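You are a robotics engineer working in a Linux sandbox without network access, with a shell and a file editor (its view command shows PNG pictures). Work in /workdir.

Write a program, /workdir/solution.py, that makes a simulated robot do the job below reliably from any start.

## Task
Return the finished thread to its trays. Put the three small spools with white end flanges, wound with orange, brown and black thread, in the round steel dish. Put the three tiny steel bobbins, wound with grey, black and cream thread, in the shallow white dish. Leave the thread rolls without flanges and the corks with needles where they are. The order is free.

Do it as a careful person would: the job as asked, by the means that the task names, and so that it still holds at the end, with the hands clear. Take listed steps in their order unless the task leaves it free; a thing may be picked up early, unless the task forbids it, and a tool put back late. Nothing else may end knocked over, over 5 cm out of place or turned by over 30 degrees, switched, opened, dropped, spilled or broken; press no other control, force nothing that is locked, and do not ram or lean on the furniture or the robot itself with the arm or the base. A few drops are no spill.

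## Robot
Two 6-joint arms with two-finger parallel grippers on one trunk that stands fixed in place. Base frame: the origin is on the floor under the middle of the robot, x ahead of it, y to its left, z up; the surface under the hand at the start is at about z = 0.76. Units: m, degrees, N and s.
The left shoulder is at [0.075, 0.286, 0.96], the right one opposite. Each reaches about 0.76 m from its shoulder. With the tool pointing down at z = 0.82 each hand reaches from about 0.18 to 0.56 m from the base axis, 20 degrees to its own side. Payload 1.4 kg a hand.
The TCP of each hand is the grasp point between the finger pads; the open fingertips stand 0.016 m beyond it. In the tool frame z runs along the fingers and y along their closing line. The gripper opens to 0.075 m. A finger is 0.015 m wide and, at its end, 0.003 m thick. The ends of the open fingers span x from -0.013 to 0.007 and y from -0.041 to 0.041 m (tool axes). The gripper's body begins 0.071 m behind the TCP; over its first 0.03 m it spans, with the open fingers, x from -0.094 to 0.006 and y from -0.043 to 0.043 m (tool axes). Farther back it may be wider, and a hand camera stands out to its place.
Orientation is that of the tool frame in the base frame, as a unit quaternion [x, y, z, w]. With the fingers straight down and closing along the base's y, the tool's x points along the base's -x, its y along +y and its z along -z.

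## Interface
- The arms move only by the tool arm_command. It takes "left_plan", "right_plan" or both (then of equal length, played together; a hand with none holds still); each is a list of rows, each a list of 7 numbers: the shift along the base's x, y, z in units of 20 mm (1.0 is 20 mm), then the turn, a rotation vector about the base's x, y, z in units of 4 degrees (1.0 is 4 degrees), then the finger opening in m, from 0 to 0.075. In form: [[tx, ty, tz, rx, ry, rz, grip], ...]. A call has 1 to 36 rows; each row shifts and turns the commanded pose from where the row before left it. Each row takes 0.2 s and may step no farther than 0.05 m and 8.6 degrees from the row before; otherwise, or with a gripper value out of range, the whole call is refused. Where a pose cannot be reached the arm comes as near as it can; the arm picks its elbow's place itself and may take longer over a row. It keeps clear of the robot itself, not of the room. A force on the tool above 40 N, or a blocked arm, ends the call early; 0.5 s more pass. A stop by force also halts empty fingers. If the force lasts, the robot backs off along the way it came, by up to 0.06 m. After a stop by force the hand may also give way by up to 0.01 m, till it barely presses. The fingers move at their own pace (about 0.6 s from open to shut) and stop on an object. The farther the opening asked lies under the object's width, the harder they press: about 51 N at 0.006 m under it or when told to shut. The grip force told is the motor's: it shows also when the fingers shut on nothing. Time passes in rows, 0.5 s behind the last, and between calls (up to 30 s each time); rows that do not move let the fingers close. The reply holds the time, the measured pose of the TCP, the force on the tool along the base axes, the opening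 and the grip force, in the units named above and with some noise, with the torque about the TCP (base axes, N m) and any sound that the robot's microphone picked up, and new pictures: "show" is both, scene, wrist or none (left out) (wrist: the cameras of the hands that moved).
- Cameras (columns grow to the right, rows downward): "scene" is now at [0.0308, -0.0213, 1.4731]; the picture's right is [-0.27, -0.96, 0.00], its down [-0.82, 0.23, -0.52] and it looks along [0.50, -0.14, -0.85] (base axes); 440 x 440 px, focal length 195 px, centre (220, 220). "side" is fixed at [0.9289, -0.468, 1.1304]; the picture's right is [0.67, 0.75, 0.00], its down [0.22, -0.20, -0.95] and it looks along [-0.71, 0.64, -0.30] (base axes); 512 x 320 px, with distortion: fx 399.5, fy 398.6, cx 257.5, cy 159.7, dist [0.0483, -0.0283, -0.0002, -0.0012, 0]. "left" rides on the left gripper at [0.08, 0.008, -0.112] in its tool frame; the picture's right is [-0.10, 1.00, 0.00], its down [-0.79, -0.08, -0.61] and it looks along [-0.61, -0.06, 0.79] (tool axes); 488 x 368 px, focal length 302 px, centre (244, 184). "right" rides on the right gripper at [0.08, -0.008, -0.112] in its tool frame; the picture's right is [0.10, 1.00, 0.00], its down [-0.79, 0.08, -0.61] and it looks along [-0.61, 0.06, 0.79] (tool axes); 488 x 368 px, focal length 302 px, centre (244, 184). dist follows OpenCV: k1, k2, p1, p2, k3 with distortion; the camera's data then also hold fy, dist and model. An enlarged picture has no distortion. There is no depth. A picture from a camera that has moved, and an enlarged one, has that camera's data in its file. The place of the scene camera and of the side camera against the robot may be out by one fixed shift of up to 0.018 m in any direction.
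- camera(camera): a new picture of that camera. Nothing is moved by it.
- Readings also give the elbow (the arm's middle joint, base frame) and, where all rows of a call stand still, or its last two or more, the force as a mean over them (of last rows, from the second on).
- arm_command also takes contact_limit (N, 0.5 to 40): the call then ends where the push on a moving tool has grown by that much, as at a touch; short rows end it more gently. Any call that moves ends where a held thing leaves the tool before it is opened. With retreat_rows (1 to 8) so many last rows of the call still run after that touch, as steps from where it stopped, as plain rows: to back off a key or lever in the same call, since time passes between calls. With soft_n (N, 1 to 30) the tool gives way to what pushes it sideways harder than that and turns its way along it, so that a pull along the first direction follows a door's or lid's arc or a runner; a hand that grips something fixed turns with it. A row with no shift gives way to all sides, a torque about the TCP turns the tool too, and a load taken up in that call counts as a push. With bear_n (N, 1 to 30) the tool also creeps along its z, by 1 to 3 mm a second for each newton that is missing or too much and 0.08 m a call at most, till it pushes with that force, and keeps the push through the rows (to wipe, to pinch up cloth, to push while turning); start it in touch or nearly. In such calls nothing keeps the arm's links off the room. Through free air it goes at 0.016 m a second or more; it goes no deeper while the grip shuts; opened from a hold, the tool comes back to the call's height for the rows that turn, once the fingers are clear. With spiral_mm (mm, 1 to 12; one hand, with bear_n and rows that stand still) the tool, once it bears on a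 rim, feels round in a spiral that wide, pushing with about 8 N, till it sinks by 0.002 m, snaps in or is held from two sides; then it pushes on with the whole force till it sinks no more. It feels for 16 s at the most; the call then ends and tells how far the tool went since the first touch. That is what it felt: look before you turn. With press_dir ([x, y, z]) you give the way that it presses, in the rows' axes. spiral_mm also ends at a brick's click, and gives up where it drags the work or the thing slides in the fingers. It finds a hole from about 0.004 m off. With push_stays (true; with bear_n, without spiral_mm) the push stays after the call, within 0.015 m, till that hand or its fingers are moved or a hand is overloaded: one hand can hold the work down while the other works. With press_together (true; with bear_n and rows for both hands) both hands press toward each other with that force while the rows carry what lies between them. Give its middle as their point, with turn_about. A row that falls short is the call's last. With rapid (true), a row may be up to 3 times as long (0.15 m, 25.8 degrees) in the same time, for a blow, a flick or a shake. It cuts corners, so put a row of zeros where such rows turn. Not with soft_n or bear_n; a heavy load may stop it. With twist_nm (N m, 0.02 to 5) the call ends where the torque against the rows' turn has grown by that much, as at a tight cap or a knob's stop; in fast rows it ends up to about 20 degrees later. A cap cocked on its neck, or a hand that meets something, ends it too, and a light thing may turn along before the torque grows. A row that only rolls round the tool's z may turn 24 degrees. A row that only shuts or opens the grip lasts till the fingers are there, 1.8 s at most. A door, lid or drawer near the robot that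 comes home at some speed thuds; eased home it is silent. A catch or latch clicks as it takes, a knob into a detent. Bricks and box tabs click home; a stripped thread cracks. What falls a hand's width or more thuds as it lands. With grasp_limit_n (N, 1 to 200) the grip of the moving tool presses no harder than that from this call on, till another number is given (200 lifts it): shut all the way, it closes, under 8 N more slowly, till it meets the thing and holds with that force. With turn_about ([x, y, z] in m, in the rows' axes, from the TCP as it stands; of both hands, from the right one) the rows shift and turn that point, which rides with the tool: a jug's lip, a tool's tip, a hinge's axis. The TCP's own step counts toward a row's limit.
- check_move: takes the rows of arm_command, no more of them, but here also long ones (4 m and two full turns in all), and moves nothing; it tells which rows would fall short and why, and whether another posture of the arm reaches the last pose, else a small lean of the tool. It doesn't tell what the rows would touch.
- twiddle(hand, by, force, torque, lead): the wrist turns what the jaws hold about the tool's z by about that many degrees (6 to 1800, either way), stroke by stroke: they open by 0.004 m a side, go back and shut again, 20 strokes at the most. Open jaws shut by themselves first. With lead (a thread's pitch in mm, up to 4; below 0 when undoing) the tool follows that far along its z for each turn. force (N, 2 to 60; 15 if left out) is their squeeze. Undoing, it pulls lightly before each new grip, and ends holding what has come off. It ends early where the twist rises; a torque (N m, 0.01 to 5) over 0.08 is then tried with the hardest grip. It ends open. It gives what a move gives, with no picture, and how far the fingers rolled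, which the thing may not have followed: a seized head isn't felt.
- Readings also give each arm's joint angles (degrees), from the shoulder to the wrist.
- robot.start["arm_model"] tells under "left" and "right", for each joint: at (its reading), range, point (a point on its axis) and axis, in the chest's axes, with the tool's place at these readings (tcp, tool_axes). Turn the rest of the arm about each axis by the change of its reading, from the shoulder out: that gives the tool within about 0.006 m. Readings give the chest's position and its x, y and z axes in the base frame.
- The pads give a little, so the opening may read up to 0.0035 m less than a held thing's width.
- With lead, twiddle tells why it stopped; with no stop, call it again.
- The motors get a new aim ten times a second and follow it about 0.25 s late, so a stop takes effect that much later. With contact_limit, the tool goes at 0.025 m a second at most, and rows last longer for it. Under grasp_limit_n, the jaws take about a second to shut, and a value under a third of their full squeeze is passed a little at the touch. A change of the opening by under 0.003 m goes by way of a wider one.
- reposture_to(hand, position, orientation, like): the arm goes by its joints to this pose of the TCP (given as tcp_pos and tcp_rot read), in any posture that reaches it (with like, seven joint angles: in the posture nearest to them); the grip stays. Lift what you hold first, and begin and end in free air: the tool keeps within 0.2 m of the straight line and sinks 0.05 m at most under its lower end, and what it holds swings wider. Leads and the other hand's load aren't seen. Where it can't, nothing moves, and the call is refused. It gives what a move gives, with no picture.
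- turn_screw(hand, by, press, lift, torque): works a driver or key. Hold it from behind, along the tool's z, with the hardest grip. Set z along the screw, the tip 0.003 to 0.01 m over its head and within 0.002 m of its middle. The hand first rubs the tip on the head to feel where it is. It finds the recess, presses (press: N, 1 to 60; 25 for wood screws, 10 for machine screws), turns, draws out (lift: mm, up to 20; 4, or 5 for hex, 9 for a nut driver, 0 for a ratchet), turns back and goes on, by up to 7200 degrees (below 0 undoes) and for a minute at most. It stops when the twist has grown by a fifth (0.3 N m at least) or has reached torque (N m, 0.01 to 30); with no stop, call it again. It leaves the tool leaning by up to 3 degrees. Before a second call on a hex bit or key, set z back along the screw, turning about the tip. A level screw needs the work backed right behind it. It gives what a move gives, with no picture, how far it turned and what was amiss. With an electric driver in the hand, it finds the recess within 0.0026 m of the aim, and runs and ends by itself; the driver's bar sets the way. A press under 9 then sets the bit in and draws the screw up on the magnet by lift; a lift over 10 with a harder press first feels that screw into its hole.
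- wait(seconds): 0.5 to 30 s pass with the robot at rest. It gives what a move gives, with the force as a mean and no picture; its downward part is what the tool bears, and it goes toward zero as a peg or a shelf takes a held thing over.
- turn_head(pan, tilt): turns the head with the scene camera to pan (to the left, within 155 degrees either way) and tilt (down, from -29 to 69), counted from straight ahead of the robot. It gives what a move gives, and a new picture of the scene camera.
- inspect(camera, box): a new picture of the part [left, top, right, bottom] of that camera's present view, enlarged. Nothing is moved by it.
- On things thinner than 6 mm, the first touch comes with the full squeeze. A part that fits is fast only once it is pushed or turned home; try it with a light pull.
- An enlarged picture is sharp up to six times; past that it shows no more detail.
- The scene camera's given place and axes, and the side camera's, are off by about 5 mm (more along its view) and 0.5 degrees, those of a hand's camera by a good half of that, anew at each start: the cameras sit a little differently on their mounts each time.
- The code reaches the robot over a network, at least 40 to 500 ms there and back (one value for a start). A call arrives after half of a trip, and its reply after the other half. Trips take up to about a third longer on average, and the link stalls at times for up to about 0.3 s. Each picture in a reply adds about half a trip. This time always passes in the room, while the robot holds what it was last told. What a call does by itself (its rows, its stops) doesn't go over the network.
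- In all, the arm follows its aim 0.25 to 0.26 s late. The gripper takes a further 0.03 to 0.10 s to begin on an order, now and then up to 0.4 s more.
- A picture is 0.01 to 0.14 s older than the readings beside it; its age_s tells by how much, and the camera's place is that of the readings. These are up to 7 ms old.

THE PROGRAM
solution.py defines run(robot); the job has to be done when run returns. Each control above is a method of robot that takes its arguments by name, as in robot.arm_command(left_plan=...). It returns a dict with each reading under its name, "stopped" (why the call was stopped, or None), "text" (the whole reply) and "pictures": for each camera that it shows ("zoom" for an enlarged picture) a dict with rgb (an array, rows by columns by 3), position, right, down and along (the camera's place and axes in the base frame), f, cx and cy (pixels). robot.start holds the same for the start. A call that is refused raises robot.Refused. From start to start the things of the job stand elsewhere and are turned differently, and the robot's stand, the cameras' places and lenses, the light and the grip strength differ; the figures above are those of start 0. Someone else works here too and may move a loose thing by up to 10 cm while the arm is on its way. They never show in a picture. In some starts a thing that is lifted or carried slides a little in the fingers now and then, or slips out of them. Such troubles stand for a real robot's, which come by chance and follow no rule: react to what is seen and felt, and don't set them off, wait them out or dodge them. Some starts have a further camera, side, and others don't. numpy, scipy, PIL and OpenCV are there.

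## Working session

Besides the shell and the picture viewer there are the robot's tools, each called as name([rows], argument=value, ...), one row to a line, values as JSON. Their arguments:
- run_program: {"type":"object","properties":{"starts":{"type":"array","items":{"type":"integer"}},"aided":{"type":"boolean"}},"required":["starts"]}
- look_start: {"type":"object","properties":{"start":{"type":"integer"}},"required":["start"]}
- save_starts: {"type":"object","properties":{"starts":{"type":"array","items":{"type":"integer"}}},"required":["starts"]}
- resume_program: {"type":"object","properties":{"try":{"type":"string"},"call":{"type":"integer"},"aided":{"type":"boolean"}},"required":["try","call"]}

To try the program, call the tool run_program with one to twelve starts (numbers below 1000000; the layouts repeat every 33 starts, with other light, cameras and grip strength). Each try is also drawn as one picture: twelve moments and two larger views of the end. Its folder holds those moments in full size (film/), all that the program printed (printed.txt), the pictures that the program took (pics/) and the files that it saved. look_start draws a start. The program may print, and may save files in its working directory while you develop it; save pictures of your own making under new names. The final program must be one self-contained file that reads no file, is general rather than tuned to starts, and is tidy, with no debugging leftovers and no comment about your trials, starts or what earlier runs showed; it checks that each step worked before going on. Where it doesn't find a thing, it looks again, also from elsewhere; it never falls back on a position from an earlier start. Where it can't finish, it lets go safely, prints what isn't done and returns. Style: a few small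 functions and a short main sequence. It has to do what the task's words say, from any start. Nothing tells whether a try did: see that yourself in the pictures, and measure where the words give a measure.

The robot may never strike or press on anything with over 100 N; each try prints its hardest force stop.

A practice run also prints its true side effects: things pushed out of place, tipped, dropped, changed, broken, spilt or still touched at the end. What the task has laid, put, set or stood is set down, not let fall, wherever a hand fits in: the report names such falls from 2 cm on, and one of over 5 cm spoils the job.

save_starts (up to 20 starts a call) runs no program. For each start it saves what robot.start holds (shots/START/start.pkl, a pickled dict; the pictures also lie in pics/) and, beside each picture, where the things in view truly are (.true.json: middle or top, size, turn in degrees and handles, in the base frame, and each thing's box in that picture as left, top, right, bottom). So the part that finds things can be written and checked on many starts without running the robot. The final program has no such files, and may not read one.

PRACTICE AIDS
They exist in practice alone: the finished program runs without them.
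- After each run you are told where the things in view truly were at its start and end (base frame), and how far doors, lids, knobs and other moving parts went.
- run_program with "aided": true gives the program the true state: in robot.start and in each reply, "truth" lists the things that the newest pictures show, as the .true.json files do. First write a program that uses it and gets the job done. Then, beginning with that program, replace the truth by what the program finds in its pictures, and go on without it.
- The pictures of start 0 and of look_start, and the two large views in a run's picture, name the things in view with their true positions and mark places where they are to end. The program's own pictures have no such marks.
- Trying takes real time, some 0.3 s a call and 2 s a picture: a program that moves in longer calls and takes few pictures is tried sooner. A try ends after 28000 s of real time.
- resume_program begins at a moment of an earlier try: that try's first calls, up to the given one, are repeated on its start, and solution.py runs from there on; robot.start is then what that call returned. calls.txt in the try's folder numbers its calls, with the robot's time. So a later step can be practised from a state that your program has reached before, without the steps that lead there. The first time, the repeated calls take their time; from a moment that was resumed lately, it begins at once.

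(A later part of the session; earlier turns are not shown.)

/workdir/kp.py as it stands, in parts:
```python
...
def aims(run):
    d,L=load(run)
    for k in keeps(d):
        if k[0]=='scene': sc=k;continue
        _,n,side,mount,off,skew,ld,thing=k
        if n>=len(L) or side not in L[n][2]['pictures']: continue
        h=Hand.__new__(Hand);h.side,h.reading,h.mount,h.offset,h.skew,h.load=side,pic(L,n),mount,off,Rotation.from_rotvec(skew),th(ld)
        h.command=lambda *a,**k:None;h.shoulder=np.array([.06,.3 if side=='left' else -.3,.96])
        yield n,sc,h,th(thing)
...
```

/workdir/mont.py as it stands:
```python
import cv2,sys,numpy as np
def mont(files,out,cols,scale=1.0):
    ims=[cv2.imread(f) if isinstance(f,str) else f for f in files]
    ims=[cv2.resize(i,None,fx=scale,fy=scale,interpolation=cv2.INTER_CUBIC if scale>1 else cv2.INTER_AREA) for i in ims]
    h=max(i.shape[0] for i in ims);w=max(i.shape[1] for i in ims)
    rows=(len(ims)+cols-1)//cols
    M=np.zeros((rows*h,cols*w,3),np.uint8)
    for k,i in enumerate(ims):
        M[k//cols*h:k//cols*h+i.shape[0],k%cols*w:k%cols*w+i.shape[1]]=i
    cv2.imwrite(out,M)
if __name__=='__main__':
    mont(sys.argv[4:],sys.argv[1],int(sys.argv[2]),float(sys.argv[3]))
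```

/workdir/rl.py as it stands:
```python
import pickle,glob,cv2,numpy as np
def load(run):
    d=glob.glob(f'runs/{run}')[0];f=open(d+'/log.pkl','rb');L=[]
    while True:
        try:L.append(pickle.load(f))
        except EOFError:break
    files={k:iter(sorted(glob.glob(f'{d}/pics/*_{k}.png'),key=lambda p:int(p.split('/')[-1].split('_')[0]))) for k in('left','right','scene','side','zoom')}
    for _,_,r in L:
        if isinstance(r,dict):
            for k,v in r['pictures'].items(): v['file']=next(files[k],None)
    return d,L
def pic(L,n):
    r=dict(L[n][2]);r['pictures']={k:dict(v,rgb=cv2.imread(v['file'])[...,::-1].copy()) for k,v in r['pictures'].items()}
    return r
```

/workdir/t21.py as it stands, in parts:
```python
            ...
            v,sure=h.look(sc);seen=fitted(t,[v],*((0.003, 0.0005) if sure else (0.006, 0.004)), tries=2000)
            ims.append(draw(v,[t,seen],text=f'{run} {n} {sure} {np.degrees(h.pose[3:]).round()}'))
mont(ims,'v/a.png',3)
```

```bash
cd /workdir && for s in 27 2 3 4 5 6 7 9 10 11 12 13; do grep -m1 SCENE runs/011_start$s/dev.txt | cut -c1-100; done; echo; grep -v "shift" runs/011_start12/dev.txt | grep -A7 "RELEASE white" | cut -c1-150 | grep -v SCENE; echo; grep -v "shift" runs/011_start2/dev.txt | grep -A6 "RELEASE white" | cut -c1-150; echo;  grep SCENE runs/011_start13/dev.txt | cut -d'|' -f1,2 | sed 's/SCENE.*|//' | tr '\n' ' '
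```

```text
[22 21s] SCENE (40, 58) st[452.8 130.7  21. ]U 0.73 | wh[589.1 110.3  12. ]U 0.78 | sp[459.   -2.7  
[22 24s] SCENE (40, 58) st[353.2  80.3  21. ]U 0.67 | wh[489.3  57.8  12. ]U 0.83 | sp[358.  -53.6  
[22 21s] SCENE (40, 58) st[353.8 184.3  21.1]U 0.53 | wh[490.9 163.2  12. ]U 0.80 | sp[359.7  49.7  
[22 27s] SCENE (40, 58) st[405.7  87.4  21. ]U 0.67 | wh[548.8  78.6  12. ]U 0.89 | sp[412.5 -45.5  
[22 24s] SCENE (40, 58) st[458.2 137.7  21. ]U 0.67 | wh[594.5 117.3  12. ]U 0.75 | sp[464.3   4.1  
[22 21s] SCENE (40, 58) st[363.9 186.6  21. ]U 0.59 | wh[500.2 164.9  12. ]U 0.81 | sp[369.2  52.4  
[22 19s] SCENE (40, 58) st[410.8  84.4  21. ]U 0.66 | wh[547.   64.2  12. ]U 0.78 | sp[417.6 -48.7  
[22 20s] SCENE (40, 58) st[404.6 126.6  21. ]U 0.66 | wh[540.7 105.5  12. ]U 0.79 | sp[410.7  -6.8  
[22 21s] SCENE (40, 58) st[411.3 130.4  21. ]U 0.71 | wh[547.3 108.9  12. ]U 0.79 | sp[416.8  -2.5  
[22 21s] SCENE (40, 58) st[451.7 130.2  21. ]U 0.71 | wh[587.8 109.7  12. ]U 0.77 | sp[457.9  -3.1  
[22 21s] SCENE (40, 58) st[457.4  91.9  21.1]U 0.44 | wh[594.9  72.4  12. ]U 0.70 | sp[464.5 -42.6  
[22 28s] SCENE (40, 58) st[416.7 133.2  21.1]U 0.47 | wh[553.7 112.9  12. ]U 0.69 | sp[422.5  -1.1  

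[153 330s] RELEASE white dish [591.9  55.5  34.4 -65.8  37.2  -8.8] cost 2.6
[157 343s]   look [20, 21, 21] off [ 3.6  3.8 -1.7] skew [-1.7  0.5  3.2] at [592.4  55.2  78.  -65.8  37.2  -8.8]
[157 343s]   fit white dish [ 1.1 -3.9  7. ] 0.50 0.58
[159 347s]   look [17, 17, 18] off [ 2.4  7.7 -8.7] skew [-1.7  0.5  3.2] at [591.5  56.1  65.4 -65.8  37.2  -8.8]
[159 347s]   fit white dish [ 0.8 -1.8  0.3] 0.57 0.61
[162 354s]   grip 29.1 -> 29.4 [591.3  55.9  32.5 -65.9  37.1  -8.9]
[182 370s] GRASP right [ 495.8 -145.5   18.1  106.1   -0.1    4.9] open 27 cost 0.5
--
[192 414s] RELEASE white dish [576.8  59.9  31.  -67.6  34.7  -0.5] cost 2.0
[197 431s]   look [24, 19, 24] off [ 9.2  5.8 -0.3] skew [-2.   3.   3.5] at [577.   61.3  77.4 -67.8  34.6   0.2]
[197 431s]   fit white dish [11.9 -1.1  0.4] 0.55 0.57
[199 435s]   look [26, 20, 17] off [-2.8  6.8 -0.7] skew [-2.   3.   3.5] at [579.5  61.4  69.7 -67.8  35.5  -0.1]
[199 435s]   fit white dish [-0.8 -2.4  1.6] 0.53 0.52
[202 443s]   grip 20.0 -> 19.8 [578.5  61.   36.1 -67.6  35.9  -0.2]
[222 459s] GRASP right [ 530.9 -143.9   18.5  -78.8    2.     2.9] open 29 cost 0.8
--
[235 511s] RELEASE white dish [577.8  57.9  31.2 -59.4  35.   -1.9] cost 2.1
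[239 523s]   look [20, 15, 10] off [ 6.4 11.8 -3.4] skew [-1.4  1.3  3.3] at [576.2  57.9  72.  -59.1  34.7  -2. ]
[239 523s]   fit white dish [3.6 5.5 5. ] 0.52 0.49
[241 526s]   look [23, 20, 17] off [ 2.7  6.3 -8.4] skew [-1.4  1.3  3.3] at [577.5  58.9  65.  -59.2  35.4  -1.9]
[241 526s]   fit white dish [ 0.5 -1.1  0. ] 0.58 0.51
[244 534s]   grip 31.0 -> 31.0 [579.3  58.9  33.3 -59.3  35.6  -1.8]

[149 361s] RELEASE white dish [480.3  66.9  33.5 148.2 -17.2   1. ] cost 0.4
[153 375s]   look None off [-0.2 -5.9  5. ] skew [-0.9 -0.9 -0.4] at [479.6  65.4  76.2 148.3 -16.7   1. ]
[153 375s]   fit white dish [-1.   1.4  5.4] 0.58 0.46
[155 380s]   look [10, 11, 12] off [ 0.8 -7.3 -0.4] skew [-0.9 -0.9 -0.4] at [480.6  66.9  65.5 148.2 -17.4   1.1]
[155 380s]   fit white dish [ 0.  -0.1 -0. ] 0.59 0.44
[158 388s]   grip 29.3 -> 29.5 [480.9  67.6  32.7 148.4 -17.4   1.1]
[179 411s] SCENE (40, 58) st[353.3  80.2  21. ]U 0.73 | wh[489.2  57.8  12. ]U 0.83 | sp[355.5 120.4  31. ]0/0 24.77 | sp[374.9  64.6  31. ]6/0 20.56 
--
[190 463s] RELEASE white dish [467.2  48.   31.9  52.   -2.1 -24.3] cost 0.4
[195 479s]   look [41, 31, 32] off [-0.2 -7.   8.1] skew [-3.  -0.3 -0.4] at [465.3  47.6  76.9  51.7  -2.2 -23.9]
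[195 479s]   fit white dish [ 0.9 -3.5 10.6] 0.49 0.58
[197 484s]   look [39, 36, 34] off [-2.1 -3.6 -1.9] skew [-2.  -0.4 -1. ] at [467.   49.6  63.1  51.4  -1.5 -25.3]
[197 484s]   fit white dish [-1.   0.1  0.7] 0.51 0.46
[200 493s]   grip 20.1 -> 20.1 [466.7  48.2  33.2  51.7  -1.5 -25.5]
[220 513s] SCENE (40, 58) st[353.4  80.2  21. ]U 0.77 | wh[489.3  57.8  12. ]U 0.83 | sp[355.7 120.4  31. ]0/0 24.30 | sp[374.9  64.6  31. ]6/0 21.84 
--
[229 558s] RELEASE white dish [496.3  43.8  32.2 -68.8  16.2  -0.7] cost 0.4
[233 572s]   look [45, 42, 53] off [-1.8 -3.7 -1.1] skew [-1.6  0.3 -0.5] at [497.8  40.6  79.7 -68.9  16.2  -0.4]
[233 572s]   fit white dish [-0.3  7.1  0.2] 0.39 0.41
[235 577s]   look [18, 21, 21] off [ -1.4 -10.8  -1.3] skew [-1.6  0.3 -0.5] at [497.2  43.8  62.  -68.9  16.3  -0.6]
[235 577s]   fit white dish [-2.1  0.6  2.5] 0.59 0.71
[238 585s]   grip 29.2 -> 28.9 [496.   44.7  34.7 -68.7  16.1  -1. ]
[258 605s] SCENE (40, 58) st[353.3  80.2  21. ]U 0.77 | wh[488.3  65.9  12. ]U 0.76 | sp[355.7 120.3  31. ]0/0 25.34 | sp[375.   64.4  31. ]6/0 19.86 
--
[269 653s] RELEASE white dish [474.4  50.2  30.9  33.7  -6.8  -8.2] cost 0.3
[273 665s]   look [87, 116, 124] off [-2.4 -0.5  1.4] skew [-2.2 -0.5  5.1] at [468.6  50.6  81.5  33.5  -7.8  -8.3]
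[273 665s]   fit white dish [-0.3  0.1  0.2] 0.60 0.61
[275 670s]   look [54, 71, 92] off [-3.  -1.4  1.5] skew [-2.3 -0.6  4.9] at [473.   48.8  61.8  33.5  -7.1  -7.8]
[275 670s]   fit white dish [-0.3  0.1  0.1] 0.62 0.65
[278 678s]   grip 28.8 -> 29.1 [474.5  50.1  31.6  33.5  -7.1  -8. ]
[298 697s] SCENE (40, 58) st[353.4  80.3  21. ]U 0.74 | wh[488.4  65.9  12. ]U 0.75 | sp[355.6 120.3  31. ]0/0 26.08 | sp[374.8  64.5  31. ]6/0 21.60 

[22 28s]  wh[553.7 112.9  12. ]U 0.69  [61 135s]  wh[553.5 112.8  12. ]U 0.69  [101 239s]  wh[553.5 112.8  12. ]U 0.70  [141 347s]  wh[553.5 112.8  12. ]U 0.71  [182 457s]  wh[553.5 112.8  12. ]U 0.69  [219 558s]  wh[553.5 112.8  12. ]U 0.69  [242 613s]  wh[553.5 112.8  12. ]U 0.69  [265 663s]  wh[553.5 112.8  12. ]U 0.68  [288 716s]  wh[553.6 112.8  12. ]U 0.68  [311 769s]  wh[553.6 112.8  12. ]U 0.68  [334 822s]  wh[553.6 112.8  12. ]U 0.69  [359 879s]  wh[553.7 112.9  12. ]U 0.69  [382 931s]  wh[553.5 112.8  12.1]U 0.69  [406 986s]  wh[553.6 112.9  12. ]U 0.68  [429 1038s]  wh[553.6 112.8  12. ]U 0.70  [452 1088s]  wh[553.5 112.9  12. ]U 0.70  [475 1139s]  wh[553.5 112.8  12. ]U 0.69  [498 1189s]  wh[553.4 112.7  12.1]U 0.70  [521 1242s]  wh[553.6 112.8  12. ]U 0.68  [544 1293s]  wh[553.6 112.7  12. ]U 0.68  [572 1357s]  wh[583.3  92.7  12.1]U 0.74  [608 1443s]  wh[583.3  92.8  12.1]U 0.77  
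```

```bash
cd /workdir && cat > t33.py <<'E'
from kp import *
ims=[]
for a in sys.argv[1:]:
    run,ns=a.split(':');d,L=load(run)
    for n in map(int,ns.split(',')):
        while not [k for k in L[n][2]['pictures'] if k in('left','right')]:n+=1
        im=list(pic(L,n)['pictures'].values())[0]['rgb'][...,::-1].copy();im=np.uint8(255*(im/255)**.7);cv2.putText(im,f'{run} {n}',(4,360),0,.55,(0,255,255),1);ims.append(im)
mont(ims,'v/a.png',3,1.2)
E
python t33.py 011_start12:188,197,199,223,239,241; awk -F'[[ ]' '$2>=544 && $2<=572' runs/011_start13/dev.txt | cut -c1-220 | grep -v SCENE
```

```text
[544 1293s] RELEASE white dish [530.6 101.4  35.7 -67.   31.2  -0.3] cost 1.5
[544 1293s]   shift z140 [0. 0. 0.] F [1.6, 0.1, -0.2]
[547 1320s]   look [18, 11, 8] off [12.5  2.8  3.7] skew [-0.9  1.8 -0.8] at [528.5 101.7  78.1 -66.8  31.1  -0.8]
[547 1320s]   fit white dish [-3.  17.5  3.9] 0.26 0.09
[549 1325s]   look [20, 15, 25] off [ 15.5 -14.7  -0.2] skew [-0.9  1.8 -0.8] at [531.5 100.6  64.9 -67.   31.2  -0.2]
[549 1325s]   fit white dish [ 0.2 -9.8  9.4] 0.43 0.64
[550 1329s]   shift z61 [-1.7  0.9 -4.4] F [1.6, 2.0, -0.8]
[551 1333s]   shift z36 [1.5 0.9 7.6] F [-0.9, -0.4, 0.3]
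[552 1334s]   grip 19.8 -> 19.8 [532.2 102.2  43.2 -67.1  31.4  -0.1]
[553 1338s]   shift z69 [-1.8 -2.  -9.5] F [0.5, 0.3, -1.1]
[572 1357s] GRASP right [ 489.7 -105.9   20.6  -88.1   -5.1   20.3] open 29 cost 2.6
[572 1357s]   shift z137 [0. 0. 0.] F [-2.8, 1.4, -0.2]
```

View /workdir/v/a.png

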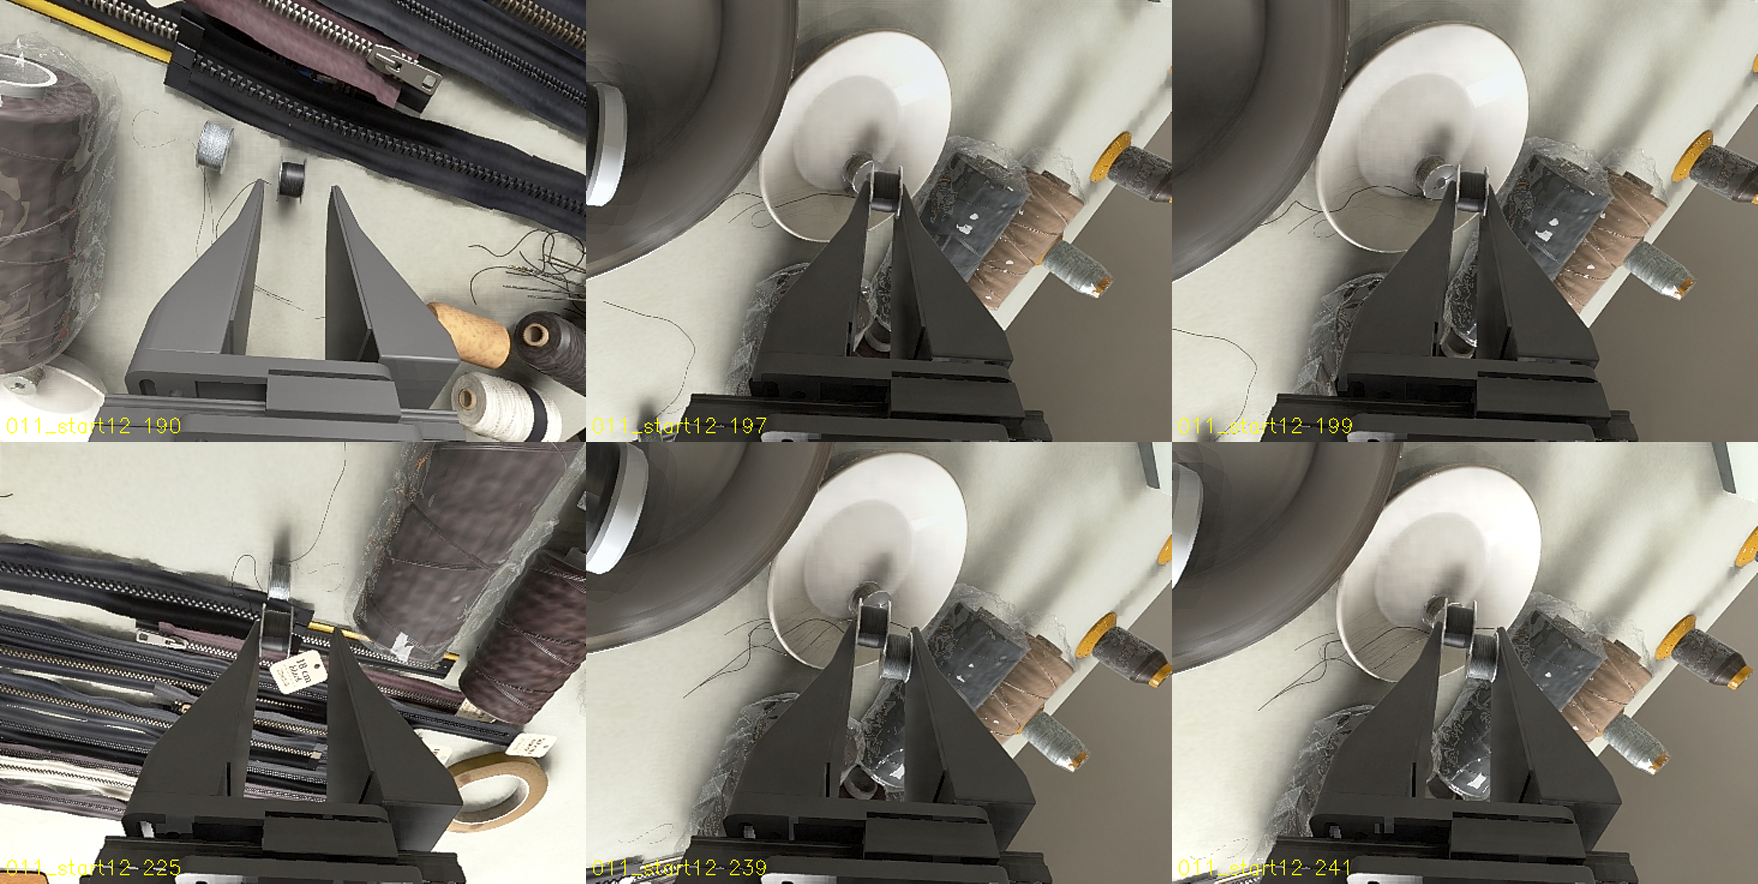

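```bash
cd /workdir && python - <<'E'
from kp import *
d,L=load('011_start12')
for n in range(189,206):
    r=L[n][2];b=[(np.array(t['centre'])*1e3,t['tilt'],t['yaw']) for t in r.get('truth',[]) if t['name']=='bobbin']
    print(n,L[n][0],len(L[n][1].get('right_plan',[])),r['right_gripper_width'],r['right_finger_force'],np.array(r['right_tcp_pos'])*1e3,r['stopped'],b if r['pictures'] else '')
print([ (t['name'],t['size']) for t in L[199][2]['truth'] if 'thread' in t['name']][:8])
E
cat > solution.py <<'E'
import numpy as np
def run(robot):
    def cmd(rows,g,**k):
        r=robot.arm_command(right_plan=[[*map(float,x),g] for x in rows],**k)
        b=[np.round(np.array(t['centre'])*1e3).tolist() for t in r.get('truth',[]) if t['name']=='bobbin' and t['centre'][1]>0]
        print(g,r['right_gripper_width'],np.round(np.array(r['right_tcp_pos'])*1e3),b if r['pictures'] else '');return r
    Z=[[0]*6]
    cmd([[0,0,.5,0,0,0]]*2,.02,show='wrist')
    cmd(Z*3,.04,show='wrist')
    cmd(Z*3,0,grasp_limit_n=3)
    cmd(Z*3,.04,show='wrist')
    cmd([[0,0,2,0,0,0],[0,0,-2,0,0,0]]*4,.04,rapid=True,show='wrist')
    cmd(Z*3,0,grasp_limit_n=200)
    cmd(Z*3,.04,show='wrist')
E
```

```text
189 arm_command 9 0.0272 0.1 [ 484.8 -151.4  798.8] None 
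190 arm_command 1 0.0272 0.0 [ 485.  -151.3  799. ] None [(array([ 527., -156.,  770.]), 90, -86.0), (array([ 491., -154.,  770.]), 90, -75.0), (array([603.,  44., 774.]), 0, 44.0)]
191 arm_command 11 0.0272 0.1 [ 485.9 -151.   777.6] None 
192 arm_command 3 0.011 27.3 [ 484.3 -149.5  779.5] None 
193 arm_command 16 0.011 27.1 [ 487.7 -150.1  834.8] None 
194 arm_command 36 0.011 26.9 [564.2  54.  827.5] None 
195 arm_command 4 0.011 27.0 [564.6  52.1 826.6] None 
196 arm_command 11 0.011 27.0 [567.7  55.7 837.9] None 
197 arm_command 1 0.011 26.2 [567.8  55.5 837.7] None [(array([ 526., -155.,  771.]), 90, 99.0), (array([569.,  59., 823.]), 127, 175.0), (array([603.,  44., 774.]), 0, 44.0)]
198 arm_command 10 0.011 26.4 [582.2  54.7 830.1] None 
199 arm_command 1 0.011 26.8 [582.3  54.6 830.4] None [(array([ 526., -155.,  771.]), 90, 99.0), (array([582.,  60., 816.]), 127, 175.0), (array([603.,  44., 774.]), 0, 44.0)]
200 arm_command 10 0.011 26.3 [576.8  50.  815.5] None 
201 arm_command 11 0.011 26.7 [581.4  51.7 799.3] None 
202 arm_command 3 0.0198 0.0 [580.4  51.8 798.5] None 
203 arm_command 12 0.0198 0.0 [563.   42.3 812.9] None 
204 arm_command 32 0.0198 0.1 [ 333.5 -377.3  898.2] None 
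205 turn_head 0 0.0198 0.1 [ 333.4 -377.2  898.3] None [(array([ 526., -155.,  771.]), 90, 99.0), (array([ 325., -380.,  892.]), 94, -169.0), (array([603.,  44., 774.]), 0, 44.0)]Traceback (most recent call last):
  File "<stdin>", line 6, in <module>
KeyError: 'size'
```

resume_program(try="011_start12", call=202, aided=true)

```text
start 12: the program ran to its end; ended at 456 s after 7 calls; force stops 0; side effects: bobbin black is still touched; thread black is still touched; picture: runs/012_start12/film.png
truly, at the start (base frame, m): thread spool middle [0.382, -0.053, 0.777], turned -96.0 degrees; bobbin dish middle [0.455, 0.08, 0.781], turned -90.0 degrees; thread spool middle [0.526, -0.048, 0.777], turned -94.0 degrees; thread spool middle [0.461, -0.053, 0.777], turned -96.0 degrees; bobbin middle [0.527, -0.156, 0.77], turned -86.0 degrees; button dish middle [0.59, 0.06, 0.772], turned -90.0 degrees; bobbin middle [0.491, -0.154, 0.77], turned -75.0 degrees; bobbin middle [0.404, -0.155, 0.766], turned 98.0 degrees; sewing needle middle [0.346, -0.161, 0.787], turned 56.0 degrees; sewing needle middle [0.341, -0.152, 0.785], turned 57.0 degrees; printed needle cork middle [0.295, -0.161, 0.775], turned 64.0 degrees; sewing needle middle [0.344, -0.166, 0.781], turned 56.0 degrees; sewing needle middle [0.339, -0.171, 0.779], turned 57.0 degrees; sewing needle middle [0.345, -0.158, 0.78], turned 56.0 degrees; sewing needle middle [0.344, -0.148, 0.777], turned 57.0 degrees; sewing needle middle [0.339, -0.162, 0.774], turned 57.0 degrees
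truly, at the end (base frame, m): thread spool middle [0.418, 0.071, 0.791], turned 172.0 degrees; bobbin dish middle [0.455, 0.08, 0.781], turned -90.0 degrees; thread spool middle [0.471, 0.115, 0.791], turned -106.0 degrees; thread spool middle [0.464, 0.053, 0.791], turned -100.0 degrees; bobbin middle [0.526, -0.155, 0.771], turned 99.0 degrees; button dish middle [0.59, 0.06, 0.772], turned -90.0 degrees; bobbin middle [0.574, 0.054, 0.803], turned 171.0 degrees; bobbin middle [0.603, 0.044, 0.774], turned 44.0 degrees; thread end middle [0.554, 0.029, 0.774]; thread end middle [0.558, 0.021, 0.76]; wrapped thread roll middle [0.707, 0.002, 0.789], turned -90.0 degrees; bag lining middle [0.384, 0.366, 0.775], its own corners [[0.277, 0.485, 0.774], [0.282, 0.253, 0.774], [0.475, 0.252, 0.776], [0.47, 0.485, 0.776]], 100% lying open; felt-covered pressing board middle [0.38, 0.37, 0.767], turned -90.0 degrees; wrapped thread roll middle [0.61, -0.097, 0.79], turned -90.0 degrees; thread end middle [0.531, -0.09, 0.76]; waxed thread roll middle [0.685, -0.146, 0.787], turned -90.0 degrees
truly, parts that move: zip pull turns from 0 (shut) to 165 (open) degrees: -0 at the start, -0 to -0 on the way, -0 at the end; zip tape turns from 0 (shut) to 100 (open) degrees: -0 at the start, -0 to -0 on the way, -0 at the end; zip slider slides from 0 (shut) to 312 (open) mm: -0 at the start, -0 to -0 on the way, -0 at the end; zip tape turns from 0 (shut) to 100 (open) degrees: 0 at the start, 0 to 0 on the way, 0 at the end; zip tape turns from 0 (shut) to 100 (open) degrees: 0 at the start, 0 to 0 on the way, 0 at the end; zip tape turns from 0 (shut) to 100 (open) degrees: 0 at the start, 0 to 0 on the way, 0 at the end; zip tape turns from 0 (shut) to 100 (open) degrees: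 -0 at the start, -0.5 to 0.8 on the way, -0.5 at the end; zip tape turns from 0 (shut) to 100 (open) degrees: 0 at the start, 0 to 0 on the way, 0 at the end
0.02 0.0202 [575.  49. 799.] [[572.0, 52.0, 781.0], [603.0, 44.0, 774.0]]
0.04 0.04 [580.  51. 805.] [[570.0, 51.0, 781.0], [603.0, 44.0, 774.0]]
0 0.0109 [577.  49. 804.] 
0.04 0.0404 [578.  50. 806.] [[567.0, 50.0, 782.0], [603.0, 44.0, 774.0]]
0.04 0.0404 [585.  54. 830.] [[575.0, 54.0, 807.0], [603.0, 44.0, 774.0]]
0 0.0107 [584.  53. 828.] 
0.04 0.0398 [584.  53. 826.] [[574.0, 54.0, 803.0], [603.0, 44.0, 774.0]]
```

```bash
cd /workdir && cat > solution.py <<'E'
import numpy as np
def run(robot):
    def cmd(rows,g,**k):
        return robot.arm_command(right_plan=[[*map(float,x),g] for x in rows],**k)
    Z=[[0]*6]
    for force in (4,4,7,7,12,12,20,20,20,200,200):
        r=cmd(Z*3,0,grasp_limit_n=force)
        w,f=r['right_gripper_width'],r['right_finger_force']
        cmd(Z*3,.027)
        cmd([[0,0,.5,0,0,0]]*4,.027)
        r=cmd(Z*3,0,grasp_limit_n=4)
        print(force,w,f,'->',r['right_gripper_width'],r['time_s'],r['right_tcp_pos'])
        if r['right_gripper_width']>.003: break
        cmd(Z*3,.027)
        cmd([[0,0,-.5,0,0,0]]*4,.027)
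E
```

```text
(no output)
```

resume_program(try="011_start12", call=191)

```text
start 12: the program ran to its end; ended at 530 s after 66 calls; force stops 0; side effects: none; picture: runs/013_start12/film.png
truly, at the start (base frame, m): thread spool middle [0.382, -0.053, 0.777], turned -96.0 degrees; bobbin dish middle [0.455, 0.08, 0.781], turned -90.0 degrees; thread spool middle [0.526, -0.048, 0.777], turned -94.0 degrees; thread spool middle [0.461, -0.053, 0.777], turned -96.0 degrees; bobbin middle [0.527, -0.156, 0.77], turned -86.0 degrees; button dish middle [0.59, 0.06, 0.772], turned -90.0 degrees; bobbin middle [0.491, -0.154, 0.77], turned -75.0 degrees; bobbin middle [0.404, -0.155, 0.766], turned 98.0 degrees; sewing needle middle [0.346, -0.161, 0.787], turned 56.0 degrees; sewing needle middle [0.341, -0.152, 0.785], turned 57.0 degrees; printed needle cork middle [0.295, -0.161, 0.775], turned 64.0 degrees; sewing needle middle [0.344, -0.166, 0.781], turned 56.0 degrees; sewing needle middle [0.339, -0.171, 0.779], turned 57.0 degrees; sewing needle middle [0.345, -0.158, 0.78], turned 56.0 degrees; sewing needle middle [0.344, -0.148, 0.777], turned 57.0 degrees; sewing needle middle [0.339, -0.162, 0.774], turned 57.0 degrees
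truly, at the end (base frame, m): thread spool middle [0.418, 0.071, 0.791], turned 172.0 degrees; bobbin dish middle [0.455, 0.08, 0.781], turned -90.0 degrees; thread spool middle [0.471, 0.115, 0.791], turned -106.0 degrees; thread spool middle [0.464, 0.053, 0.791], turned -100.0 degrees; bobbin middle [0.527, -0.156, 0.77], turned -86.0 degrees; button dish middle [0.59, 0.06, 0.772], turned -90.0 degrees; bobbin middle [0.495, -0.16, 0.77], turned -75.0 degrees; bobbin middle [0.603, 0.044, 0.774], turned 44.0 degrees; thread end middle [0.499, -0.14, 0.761]; zip tape middle [0.473, -0.183, 0.764], turned to -0.2 degrees (shut 0.0, open 100.0); zip pull middle [0.503, -0.197, 0.765], turned to -0.0 degrees (shut 0.0, open 165.0); zip tape middle [0.526, -0.183, 0.764], turned to 1.8 degrees (shut 0.0, open 100.0); zip slider middle [0.493, -0.198, 0.762], slid to 0.0 (shut 0.0, open 0.146); zip tape middle [0.479, -0.197, 0.761], turned to -0.0 degrees (shut 0.0, open 100.0); thread end middle [0.511, -0.103, 0.76]; thread end middle [0.504, -0.096, 0.76]
truly, parts that move: zip pull turns from 0 (shut) to 165 (open) degrees: -0 at the start, -0 to -0 on the way, -0 at the end; zip tape turns from 0 (shut) to 100 (open) degrees: -0 at the start, -0 to -0 on the way, -0 at the end; zip slider slides from 0 (shut) to 312 (open) mm: -0 at the start, -0 to -0 on the way, -0 at the end; zip tape turns from 0 (shut) to 100 (open) degrees: 0 at the start, 0 to 0 on the way, 0 at the end; zip tape turns from 0 (shut) to 100 (open) degrees: 0 at the start, 0 to 0 on the way, 0 at the end; zip tape turns from 0 (shut) to 100 (open) degrees: 0 at the start, 0 to 0 on the way, 0 at the end; zip tape turns from 0 (shut) to 100 (open) degrees: -0 at the start, -0.5 to 0.8 on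 the way, -0.5 at the end; zip tape turns from 0 (shut) to 100 (open) degrees: 0 at the start, 0 to 0 on the way, 0 at the end
4 0.0119 3.2 -> 0.0 418.9 [0.4852, -0.1514, 0.8143]
4 0.0108 25.6 -> 0.0 429.8 [0.4835, -0.1513, 0.8135]
7 0.0111 5.9 -> 0.0001 441.0 [0.4839, -0.1507, 0.8142]
7 0.011 7.3 -> 0.0006 452.6 [0.4865, -0.1507, 0.8156]
12 0.011 25.1 -> 0.0001 463.5 [0.4866, -0.1497, 0.8147]
12 0.011 17.2 -> 0.0 474.5 [0.4859, -0.1503, 0.8139]
20 0.011 16.4 -> 0.0 485.2 [0.4838, -0.1508, 0.8131]
20 0.0109 27.8 -> 0.0 496.0 [0.4844, -0.1508, 0.8124]
20 0.0108 16.7 -> 0.0 506.7 [0.4856, -0.1497, 0.8132]
200 0.0103 57.1 -> 0.0 516.7 [0.485, -0.15, 0.8137]
200 0.0104 56.9 -> 0.0 527.1 [0.4853, -0.1493, 0.8145]
```

```bash
cd /workdir && cat > solution.py <<'E'
import numpy as np
def run(robot):
    def cmd(rows,g,**k):
        return robot.arm_command(right_plan=[[*map(float,x),g] for x in rows],**k)
    Z=[[0]*6]
    robot.inspect(camera='right',box=[190,110,310,200])
    cmd(Z*3,.03)
    robot.inspect(camera='right',box=[170,110,290,200])
    cmd([[0,0,2,0,0,0],[0,0,-2,0,0,0]]*2,.03,rapid=True)
    r=cmd(Z*3,0,grasp_limit_n=4)
    print(r['right_gripper_width'])
E
```

```text
(no output)
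```

resume_program(try="011_start12", call=200)

```text
start 12: the program ran to its end; ended at 444 s after 5 calls; force stops 0; side effects: bobbin black is still touched; thread black is still touched; picture: runs/014_start12/film.png
truly, at the start (base frame, m): thread spool middle [0.382, -0.053, 0.777], turned -96.0 degrees; bobbin dish middle [0.455, 0.08, 0.781], turned -90.0 degrees; thread spool middle [0.526, -0.048, 0.777], turned -94.0 degrees; thread spool middle [0.461, -0.053, 0.777], turned -96.0 degrees; bobbin middle [0.527, -0.156, 0.77], turned -86.0 degrees; button dish middle [0.59, 0.06, 0.772], turned -90.0 degrees; bobbin middle [0.491, -0.154, 0.77], turned -75.0 degrees; bobbin middle [0.404, -0.155, 0.766], turned 98.0 degrees; sewing needle middle [0.346, -0.161, 0.787], turned 56.0 degrees; sewing needle middle [0.341, -0.152, 0.785], turned 57.0 degrees; printed needle cork middle [0.295, -0.161, 0.775], turned 64.0 degrees; sewing needle middle [0.344, -0.166, 0.781], turned 56.0 degrees; sewing needle middle [0.339, -0.171, 0.779], turned 57.0 degrees; sewing needle middle [0.345, -0.158, 0.78], turned 56.0 degrees; sewing needle middle [0.344, -0.148, 0.777], turned 57.0 degrees; sewing needle middle [0.339, -0.162, 0.774], turned 57.0 degrees
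truly, at the end (base frame, m): thread spool middle [0.418, 0.071, 0.791], turned 172.0 degrees; bobbin dish middle [0.455, 0.08, 0.781], turned -90.0 degrees; thread spool middle [0.471, 0.115, 0.791], turned -106.0 degrees; thread spool middle [0.464, 0.053, 0.791], turned -100.0 degrees; bobbin middle [0.526, -0.155, 0.771], turned 99.0 degrees; button dish middle [0.59, 0.06, 0.772], turned -90.0 degrees; bobbin middle [0.576, 0.06, 0.812], turned 180.0 degrees; bobbin middle [0.603, 0.044, 0.774], turned 44.0 degrees; thread end middle [0.552, 0.034, 0.776]; thread end middle [0.564, 0.008, 0.76]; bag lining middle [0.384, 0.366, 0.775], its own corners [[0.277, 0.485, 0.774], [0.282, 0.253, 0.774], [0.475, 0.252, 0.776], [0.47, 0.485, 0.776]], 100% lying open; wrapped thread roll middle [0.707, 0.002, 0.789], turned -90.0 degrees; felt-covered pressing board middle [0.38, 0.37, 0.767], turned -90.0 degrees; wrapped thread roll middle [0.61, -0.097, 0.79], turned -90.0 degrees; thread end middle [0.531, -0.09, 0.76]; waxed thread roll middle [0.685, -0.146, 0.787], turned -90.0 degrees
truly, parts that move: zip tape turns from 0 (shut) to 100 (open) degrees: -0.6 at the start, -0.6 to -0.5 on the way, -0.5 at the end; zip tape turns from 0 (shut) to 100 (open) degrees: -0 at the start, -0 to -0 on the way, -0 at the end; zip slider slides from 0 (shut) to 146 (open) mm: 0 at the start, 0 to 0 on the way, 0 at the end; zip pull turns from 0 (shut) to 165 (open) degrees: -0 at the start, -0 to -0 on the way, -0 at the end; zip tape turns from 0 (shut) to 100 (open) degrees: 2.6 at the start, 2.6 to 2.6 on the way, 2.6 at the end; zip tape turns from 0 (shut) to 100 (open) degrees: 1.2 at the start, 1.2 to 1.2 on the way, 1.2 at the end; zip tape turns from 0 (shut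) to 100 (open) degrees: 2.3 at the start, 2.3 to 2.3 on the way, 2.3 at the end
0.0105
```

```bash
cd /workdir && python mont.py v/a.png 2 1 runs/014_start12/pics/*zoom.png
```

```text
(no output)
```

View /workdir/v/a.png

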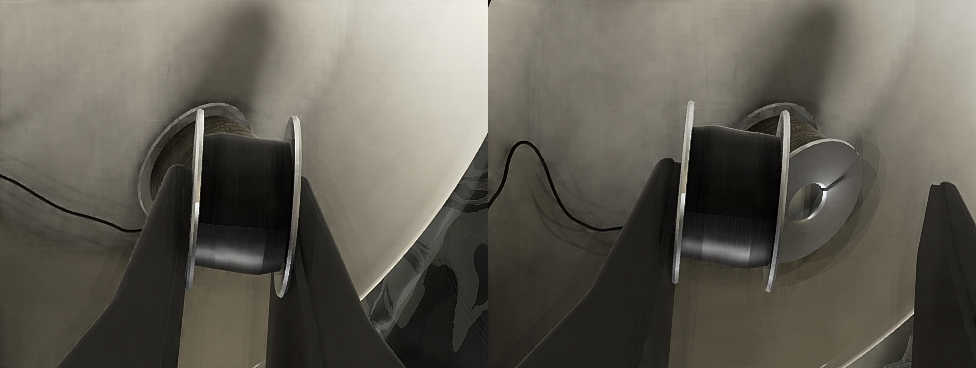

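```bash
cd /workdir && cat > solution.py <<'E'
import numpy as np
def run(robot):
    def cmd(rows,g,**k):
        return robot.arm_command(right_plan=[[*map(float,x),g] for x in rows],**k)
    Z=[[0]*6]
    def check(tag,n=4):
        cmd([[0,0,.5,0,0,0]]*n,.027)
        r=cmd(Z*3,0,grasp_limit_n=4)
        print(tag,r['right_gripper_width'],r['right_tcp_pos']);cmd(Z*3,.027)
        return r['right_gripper_width']>.003
    cmd(Z*3,.027)
    if not check('after grip'): return
    r=cmd([[0,0,-.5,0,0,0]]*5+Z*2,.027);print(r['right_tcp_pos'],r['right_force'])
    if not check('after press',5): return
    r=cmd([[0,0,-.5,0,0,0]]*5+[[-.1,.3,0,0,0,0]]*5,.027);print(r['right_tcp_pos'],r['right_force'])
    if not check('after roll',5): return
    r=cmd([[0,0,-.5,0,0,0]]*5+[[.3,.1,0,0,0,0]]*3,.027);print(r['right_tcp_pos'],r['right_force'])
    if not check('after drag',5): return
E
```

```text
(no output)
```

resume_program(try="011_start12", call=192)

```text
start 12: the program ran to its end; ended at 421 s after 4 calls; force stops 0; side effects: none; picture: runs/015_start12/film.png
truly, at the start (base frame, m): thread spool middle [0.382, -0.053, 0.777], turned -96.0 degrees; bobbin dish middle [0.455, 0.08, 0.781], turned -90.0 degrees; thread spool middle [0.526, -0.048, 0.777], turned -94.0 degrees; thread spool middle [0.461, -0.053, 0.777], turned -96.0 degrees; bobbin middle [0.527, -0.156, 0.77], turned -86.0 degrees; button dish middle [0.59, 0.06, 0.772], turned -90.0 degrees; bobbin middle [0.491, -0.154, 0.77], turned -75.0 degrees; bobbin middle [0.404, -0.155, 0.766], turned 98.0 degrees; sewing needle middle [0.346, -0.161, 0.787], turned 56.0 degrees; sewing needle middle [0.341, -0.152, 0.785], turned 57.0 degrees; printed needle cork middle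 [0.295, -0.161, 0.775], turned 64.0 degrees; sewing needle middle [0.344, -0.166, 0.781], turned 56.0 degrees; sewing needle middle [0.339, -0.171, 0.779], turned 57.0 degrees; sewing needle middle [0.345, -0.158, 0.78], turned 56.0 degrees; sewing needle middle [0.344, -0.148, 0.777], turned 57.0 degrees; sewing needle middle [0.339, -0.162, 0.774], turned 57.0 degrees
truly, at the end (base frame, m): thread spool middle [0.418, 0.071, 0.791], turned 172.0 degrees; bobbin dish middle [0.455, 0.08, 0.781], turned -90.0 degrees; thread spool middle [0.471, 0.115, 0.791], turned -106.0 degrees; thread spool middle [0.464, 0.053, 0.791], turned -100.0 degrees; bobbin middle [0.527, -0.156, 0.77], turned -86.0 degrees; button dish middle [0.59, 0.06, 0.772], turned -90.0 degrees; bobbin middle [0.487, -0.159, 0.771], turned -79.0 degrees; bobbin middle [0.603, 0.044, 0.774], turned 44.0 degrees; thread end middle [0.49, -0.158, 0.761]; zip tape middle [0.477, -0.181, 0.764], turned to -0.8 degrees (shut 0.0, open 100.0); zip pull middle [0.505, -0.197, 0.765], turned to -0.0 degrees (shut 0.0, open 165.0); zip tape middle [0.48, -0.196, 0.761], turned to -0.0 degrees (shut 0.0, open 100.0); zip slider middle [0.494, -0.198, 0.762], slid to 0.0 (shut 0.0, open 0.146); zip tape middle [0.53, -0.182, 0.763], turned to 2.7 degrees (shut 0.0, open 100.0); thread end middle [0.51, -0.102, 0.76]; zip tape middle [0.493, -0.211, 0.763], turned to 1.2 degrees (shut 0.0, open 100.0)
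truly, parts that move: zip tape turns from 0 (shut) to 100 (open) degrees: -0.6 at the start, -0.6 to -0.6 on the way, -0.6 at the end; zip tape turns from 0 (shut) to 100 (open) degrees: -0 at the start, -0 to -0 on the way, -0 at the end; zip slider slides from 0 (shut) to 146 (open) mm: 0 at the start, 0 to 0 on the way, 0 at the end; zip pull turns from 0 (shut) to 165 (open) degrees: -0 at the start, -0 to -0 on the way, -0 at the end; zip tape turns from 0 (shut) to 100 (open) degrees: 2.6 at the start, 2.6 to 2.6 on the way, 2.6 at the end; zip tape turns from 0 (shut) to 100 (open) degrees: 1.2 at the start, 1.2 to 1.2 on the way, 1.2 at the end; zip tape turns from 0 (shut) to 100 (open) degrees: -0.8 at the start, -0.8 to -0.8 on the way, -0.8 at the end; zip tape turns from 0 (shut) to 100 (open) degrees: -0 at the start, -0 to -0 on the way, -0 at the end
after grip 0.0 [0.4833, -0.1511, 0.8139]
```

```bash
cd /workdir && cat > solution.py <<'E'
import numpy as np
def run(robot):
    def cmd(rows,g=.04,**k):
        return robot.arm_command(right_plan=[[*map(float,x),g] for x in rows],**k)
    Z=[[0]*6]
    def check(tag,n=4):
        cmd([[0,0,.5,0,0,0]]*n)
        r=cmd(Z*3,0,grasp_limit_n=4)
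        print(tag,r['right_gripper_width'],r['right_tcp_pos']);cmd(Z*3,show='wrist')
        return r['right_gripper_width']>.003
    r=cmd([[.07/.02/12,.33/.02/12,0,0,0,0]]*12+[[0,0,-1,0,0,0]]*4);print(r['right_tcp_pos'])
    D=[[0,0,-.5,0,0,0]]
    r=cmd(D*5+Z*2);print(r['right_tcp_pos'],r['right_force'])
    if not check('after press',5): return
    r=cmd(D*5+[[0,.4,0,0,0,0]]*3+[[0,-.4,0,0,0,0]]*6+[[0,.4,0,0,0,0]]*3);print(r['right_tcp_pos'],r['right_force'])
    if not check('after y drag',5): return
    r=cmd(D*5+[[.4,0,0,0,0,0]]*3+[[-.4,0,0,0,0,0]]*6+[[.4,0,0,0,0,0]]*3);print(r['right_tcp_pos'],r['right_force'])
    if not check('after x drag',5): return
E
```

```text
(no output)
```

resume_program(try="011_start12", call=204)

```text
start 12: the program ran to its end; ended at 477 s after 9 calls; force stops 0; side effects: bobbin was let fall 2 cm into its place; picture: runs/016_start12/film.png
truly, at the start (base frame, m): thread spool middle [0.382, -0.053, 0.777], turned -96.0 degrees; bobbin dish middle [0.455, 0.08, 0.781], turned -90.0 degrees; thread spool middle [0.526, -0.048, 0.777], turned -94.0 degrees; thread spool middle [0.461, -0.053, 0.777], turned -96.0 degrees; bobbin middle [0.527, -0.156, 0.77], turned -86.0 degrees; button dish middle [0.59, 0.06, 0.772], turned -90.0 degrees; bobbin middle [0.491, -0.154, 0.77], turned -75.0 degrees; bobbin middle [0.404, -0.155, 0.766], turned 98.0 degrees; sewing needle middle [0.346, -0.161, 0.787], turned 56.0 degrees; sewing needle middle [0.341, -0.152, 0.785], turned 57.0 degrees; printed needle cork middle [0.295, -0.161, 0.775], turned 64.0 degrees; sewing needle middle [0.344, -0.166, 0.781], turned 56.0 degrees; sewing needle middle [0.339, -0.171, 0.779], turned 57.0 degrees; sewing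 needle middle [0.345, -0.158, 0.78], turned 56.0 degrees; sewing needle middle [0.344, -0.148, 0.777], turned 57.0 degrees; sewing needle middle [0.339, -0.162, 0.774], turned 57.0 degrees
truly, at the end (base frame, m): thread spool middle [0.418, 0.071, 0.791], turned 172.0 degrees; bobbin dish middle [0.455, 0.08, 0.781], turned -90.0 degrees; thread spool middle [0.471, 0.115, 0.791], turned -106.0 degrees; thread spool middle [0.464, 0.053, 0.791], turned -100.0 degrees; bobbin middle [0.526, -0.155, 0.771], turned 99.0 degrees; button dish middle [0.59, 0.06, 0.772], turned -90.0 degrees; bobbin middle [0.344, -0.02, 0.771], turned -111.0 degrees; bobbin middle [0.603, 0.044, 0.774], turned 44.0 degrees; sewing needle middle [0.408, -0.098, 0.785], turned 77.0 degrees; sewing needle middle [0.409, -0.094, 0.777], turned 77.0 degrees; sewing needle middle [0.403, -0.1, 0.779], turned 77.0 degrees; sewing needle middle [0.407, -0.104, 0.785], turned 77.0 degrees; sewing needle middle [0.404, -0.097, 0.772], turned 77.0 degrees; thread end middle [0.417, -0.079, 0.76]; sewing needle middle [0.407, -0.106, 0.775], turned 77.0 degrees; thread end middle [0.364, -0.093, 0.771]
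truly, parts that move: zip pull turns from 0 (shut) to 165 (open) degrees: -0 at the start, -0 to -0 on the way, -0 at the end; zip tape turns from 0 (shut) to 100 (open) degrees: -0 at the start, -0 to -0 on the way, -0 at the end; zip tape turns from 0 (shut) to 100 (open) degrees: 0 at the start, 0 to 0 on the way, 0 at the end; zip tape turns from 0 (shut) to 100 (open) degrees: 0 at the start, 0 to 0 on the way, 0 at the end; zip tape turns from 0 (shut) to 100 (open) degrees: 0 at the start, 0 to 0 on the way, 0 at the end; zip tape turns from 0 (shut) to 100 (open) degrees: -0.5 at the start, -0.5 to -0.5 on the way, -0.5 at the end
[0.4061, -0.0471, 0.8278]
[0.405, -0.0467, 0.7792] [-1.2, -1.6, 4.5]
after press 0.011 [0.4, -0.0513, 0.8148]
[0.4054, -0.0514, 0.7789] [-4.0, -4.1, 3.2]
after y drag 0.0003 [0.4019, -0.0502, 0.8148]
```

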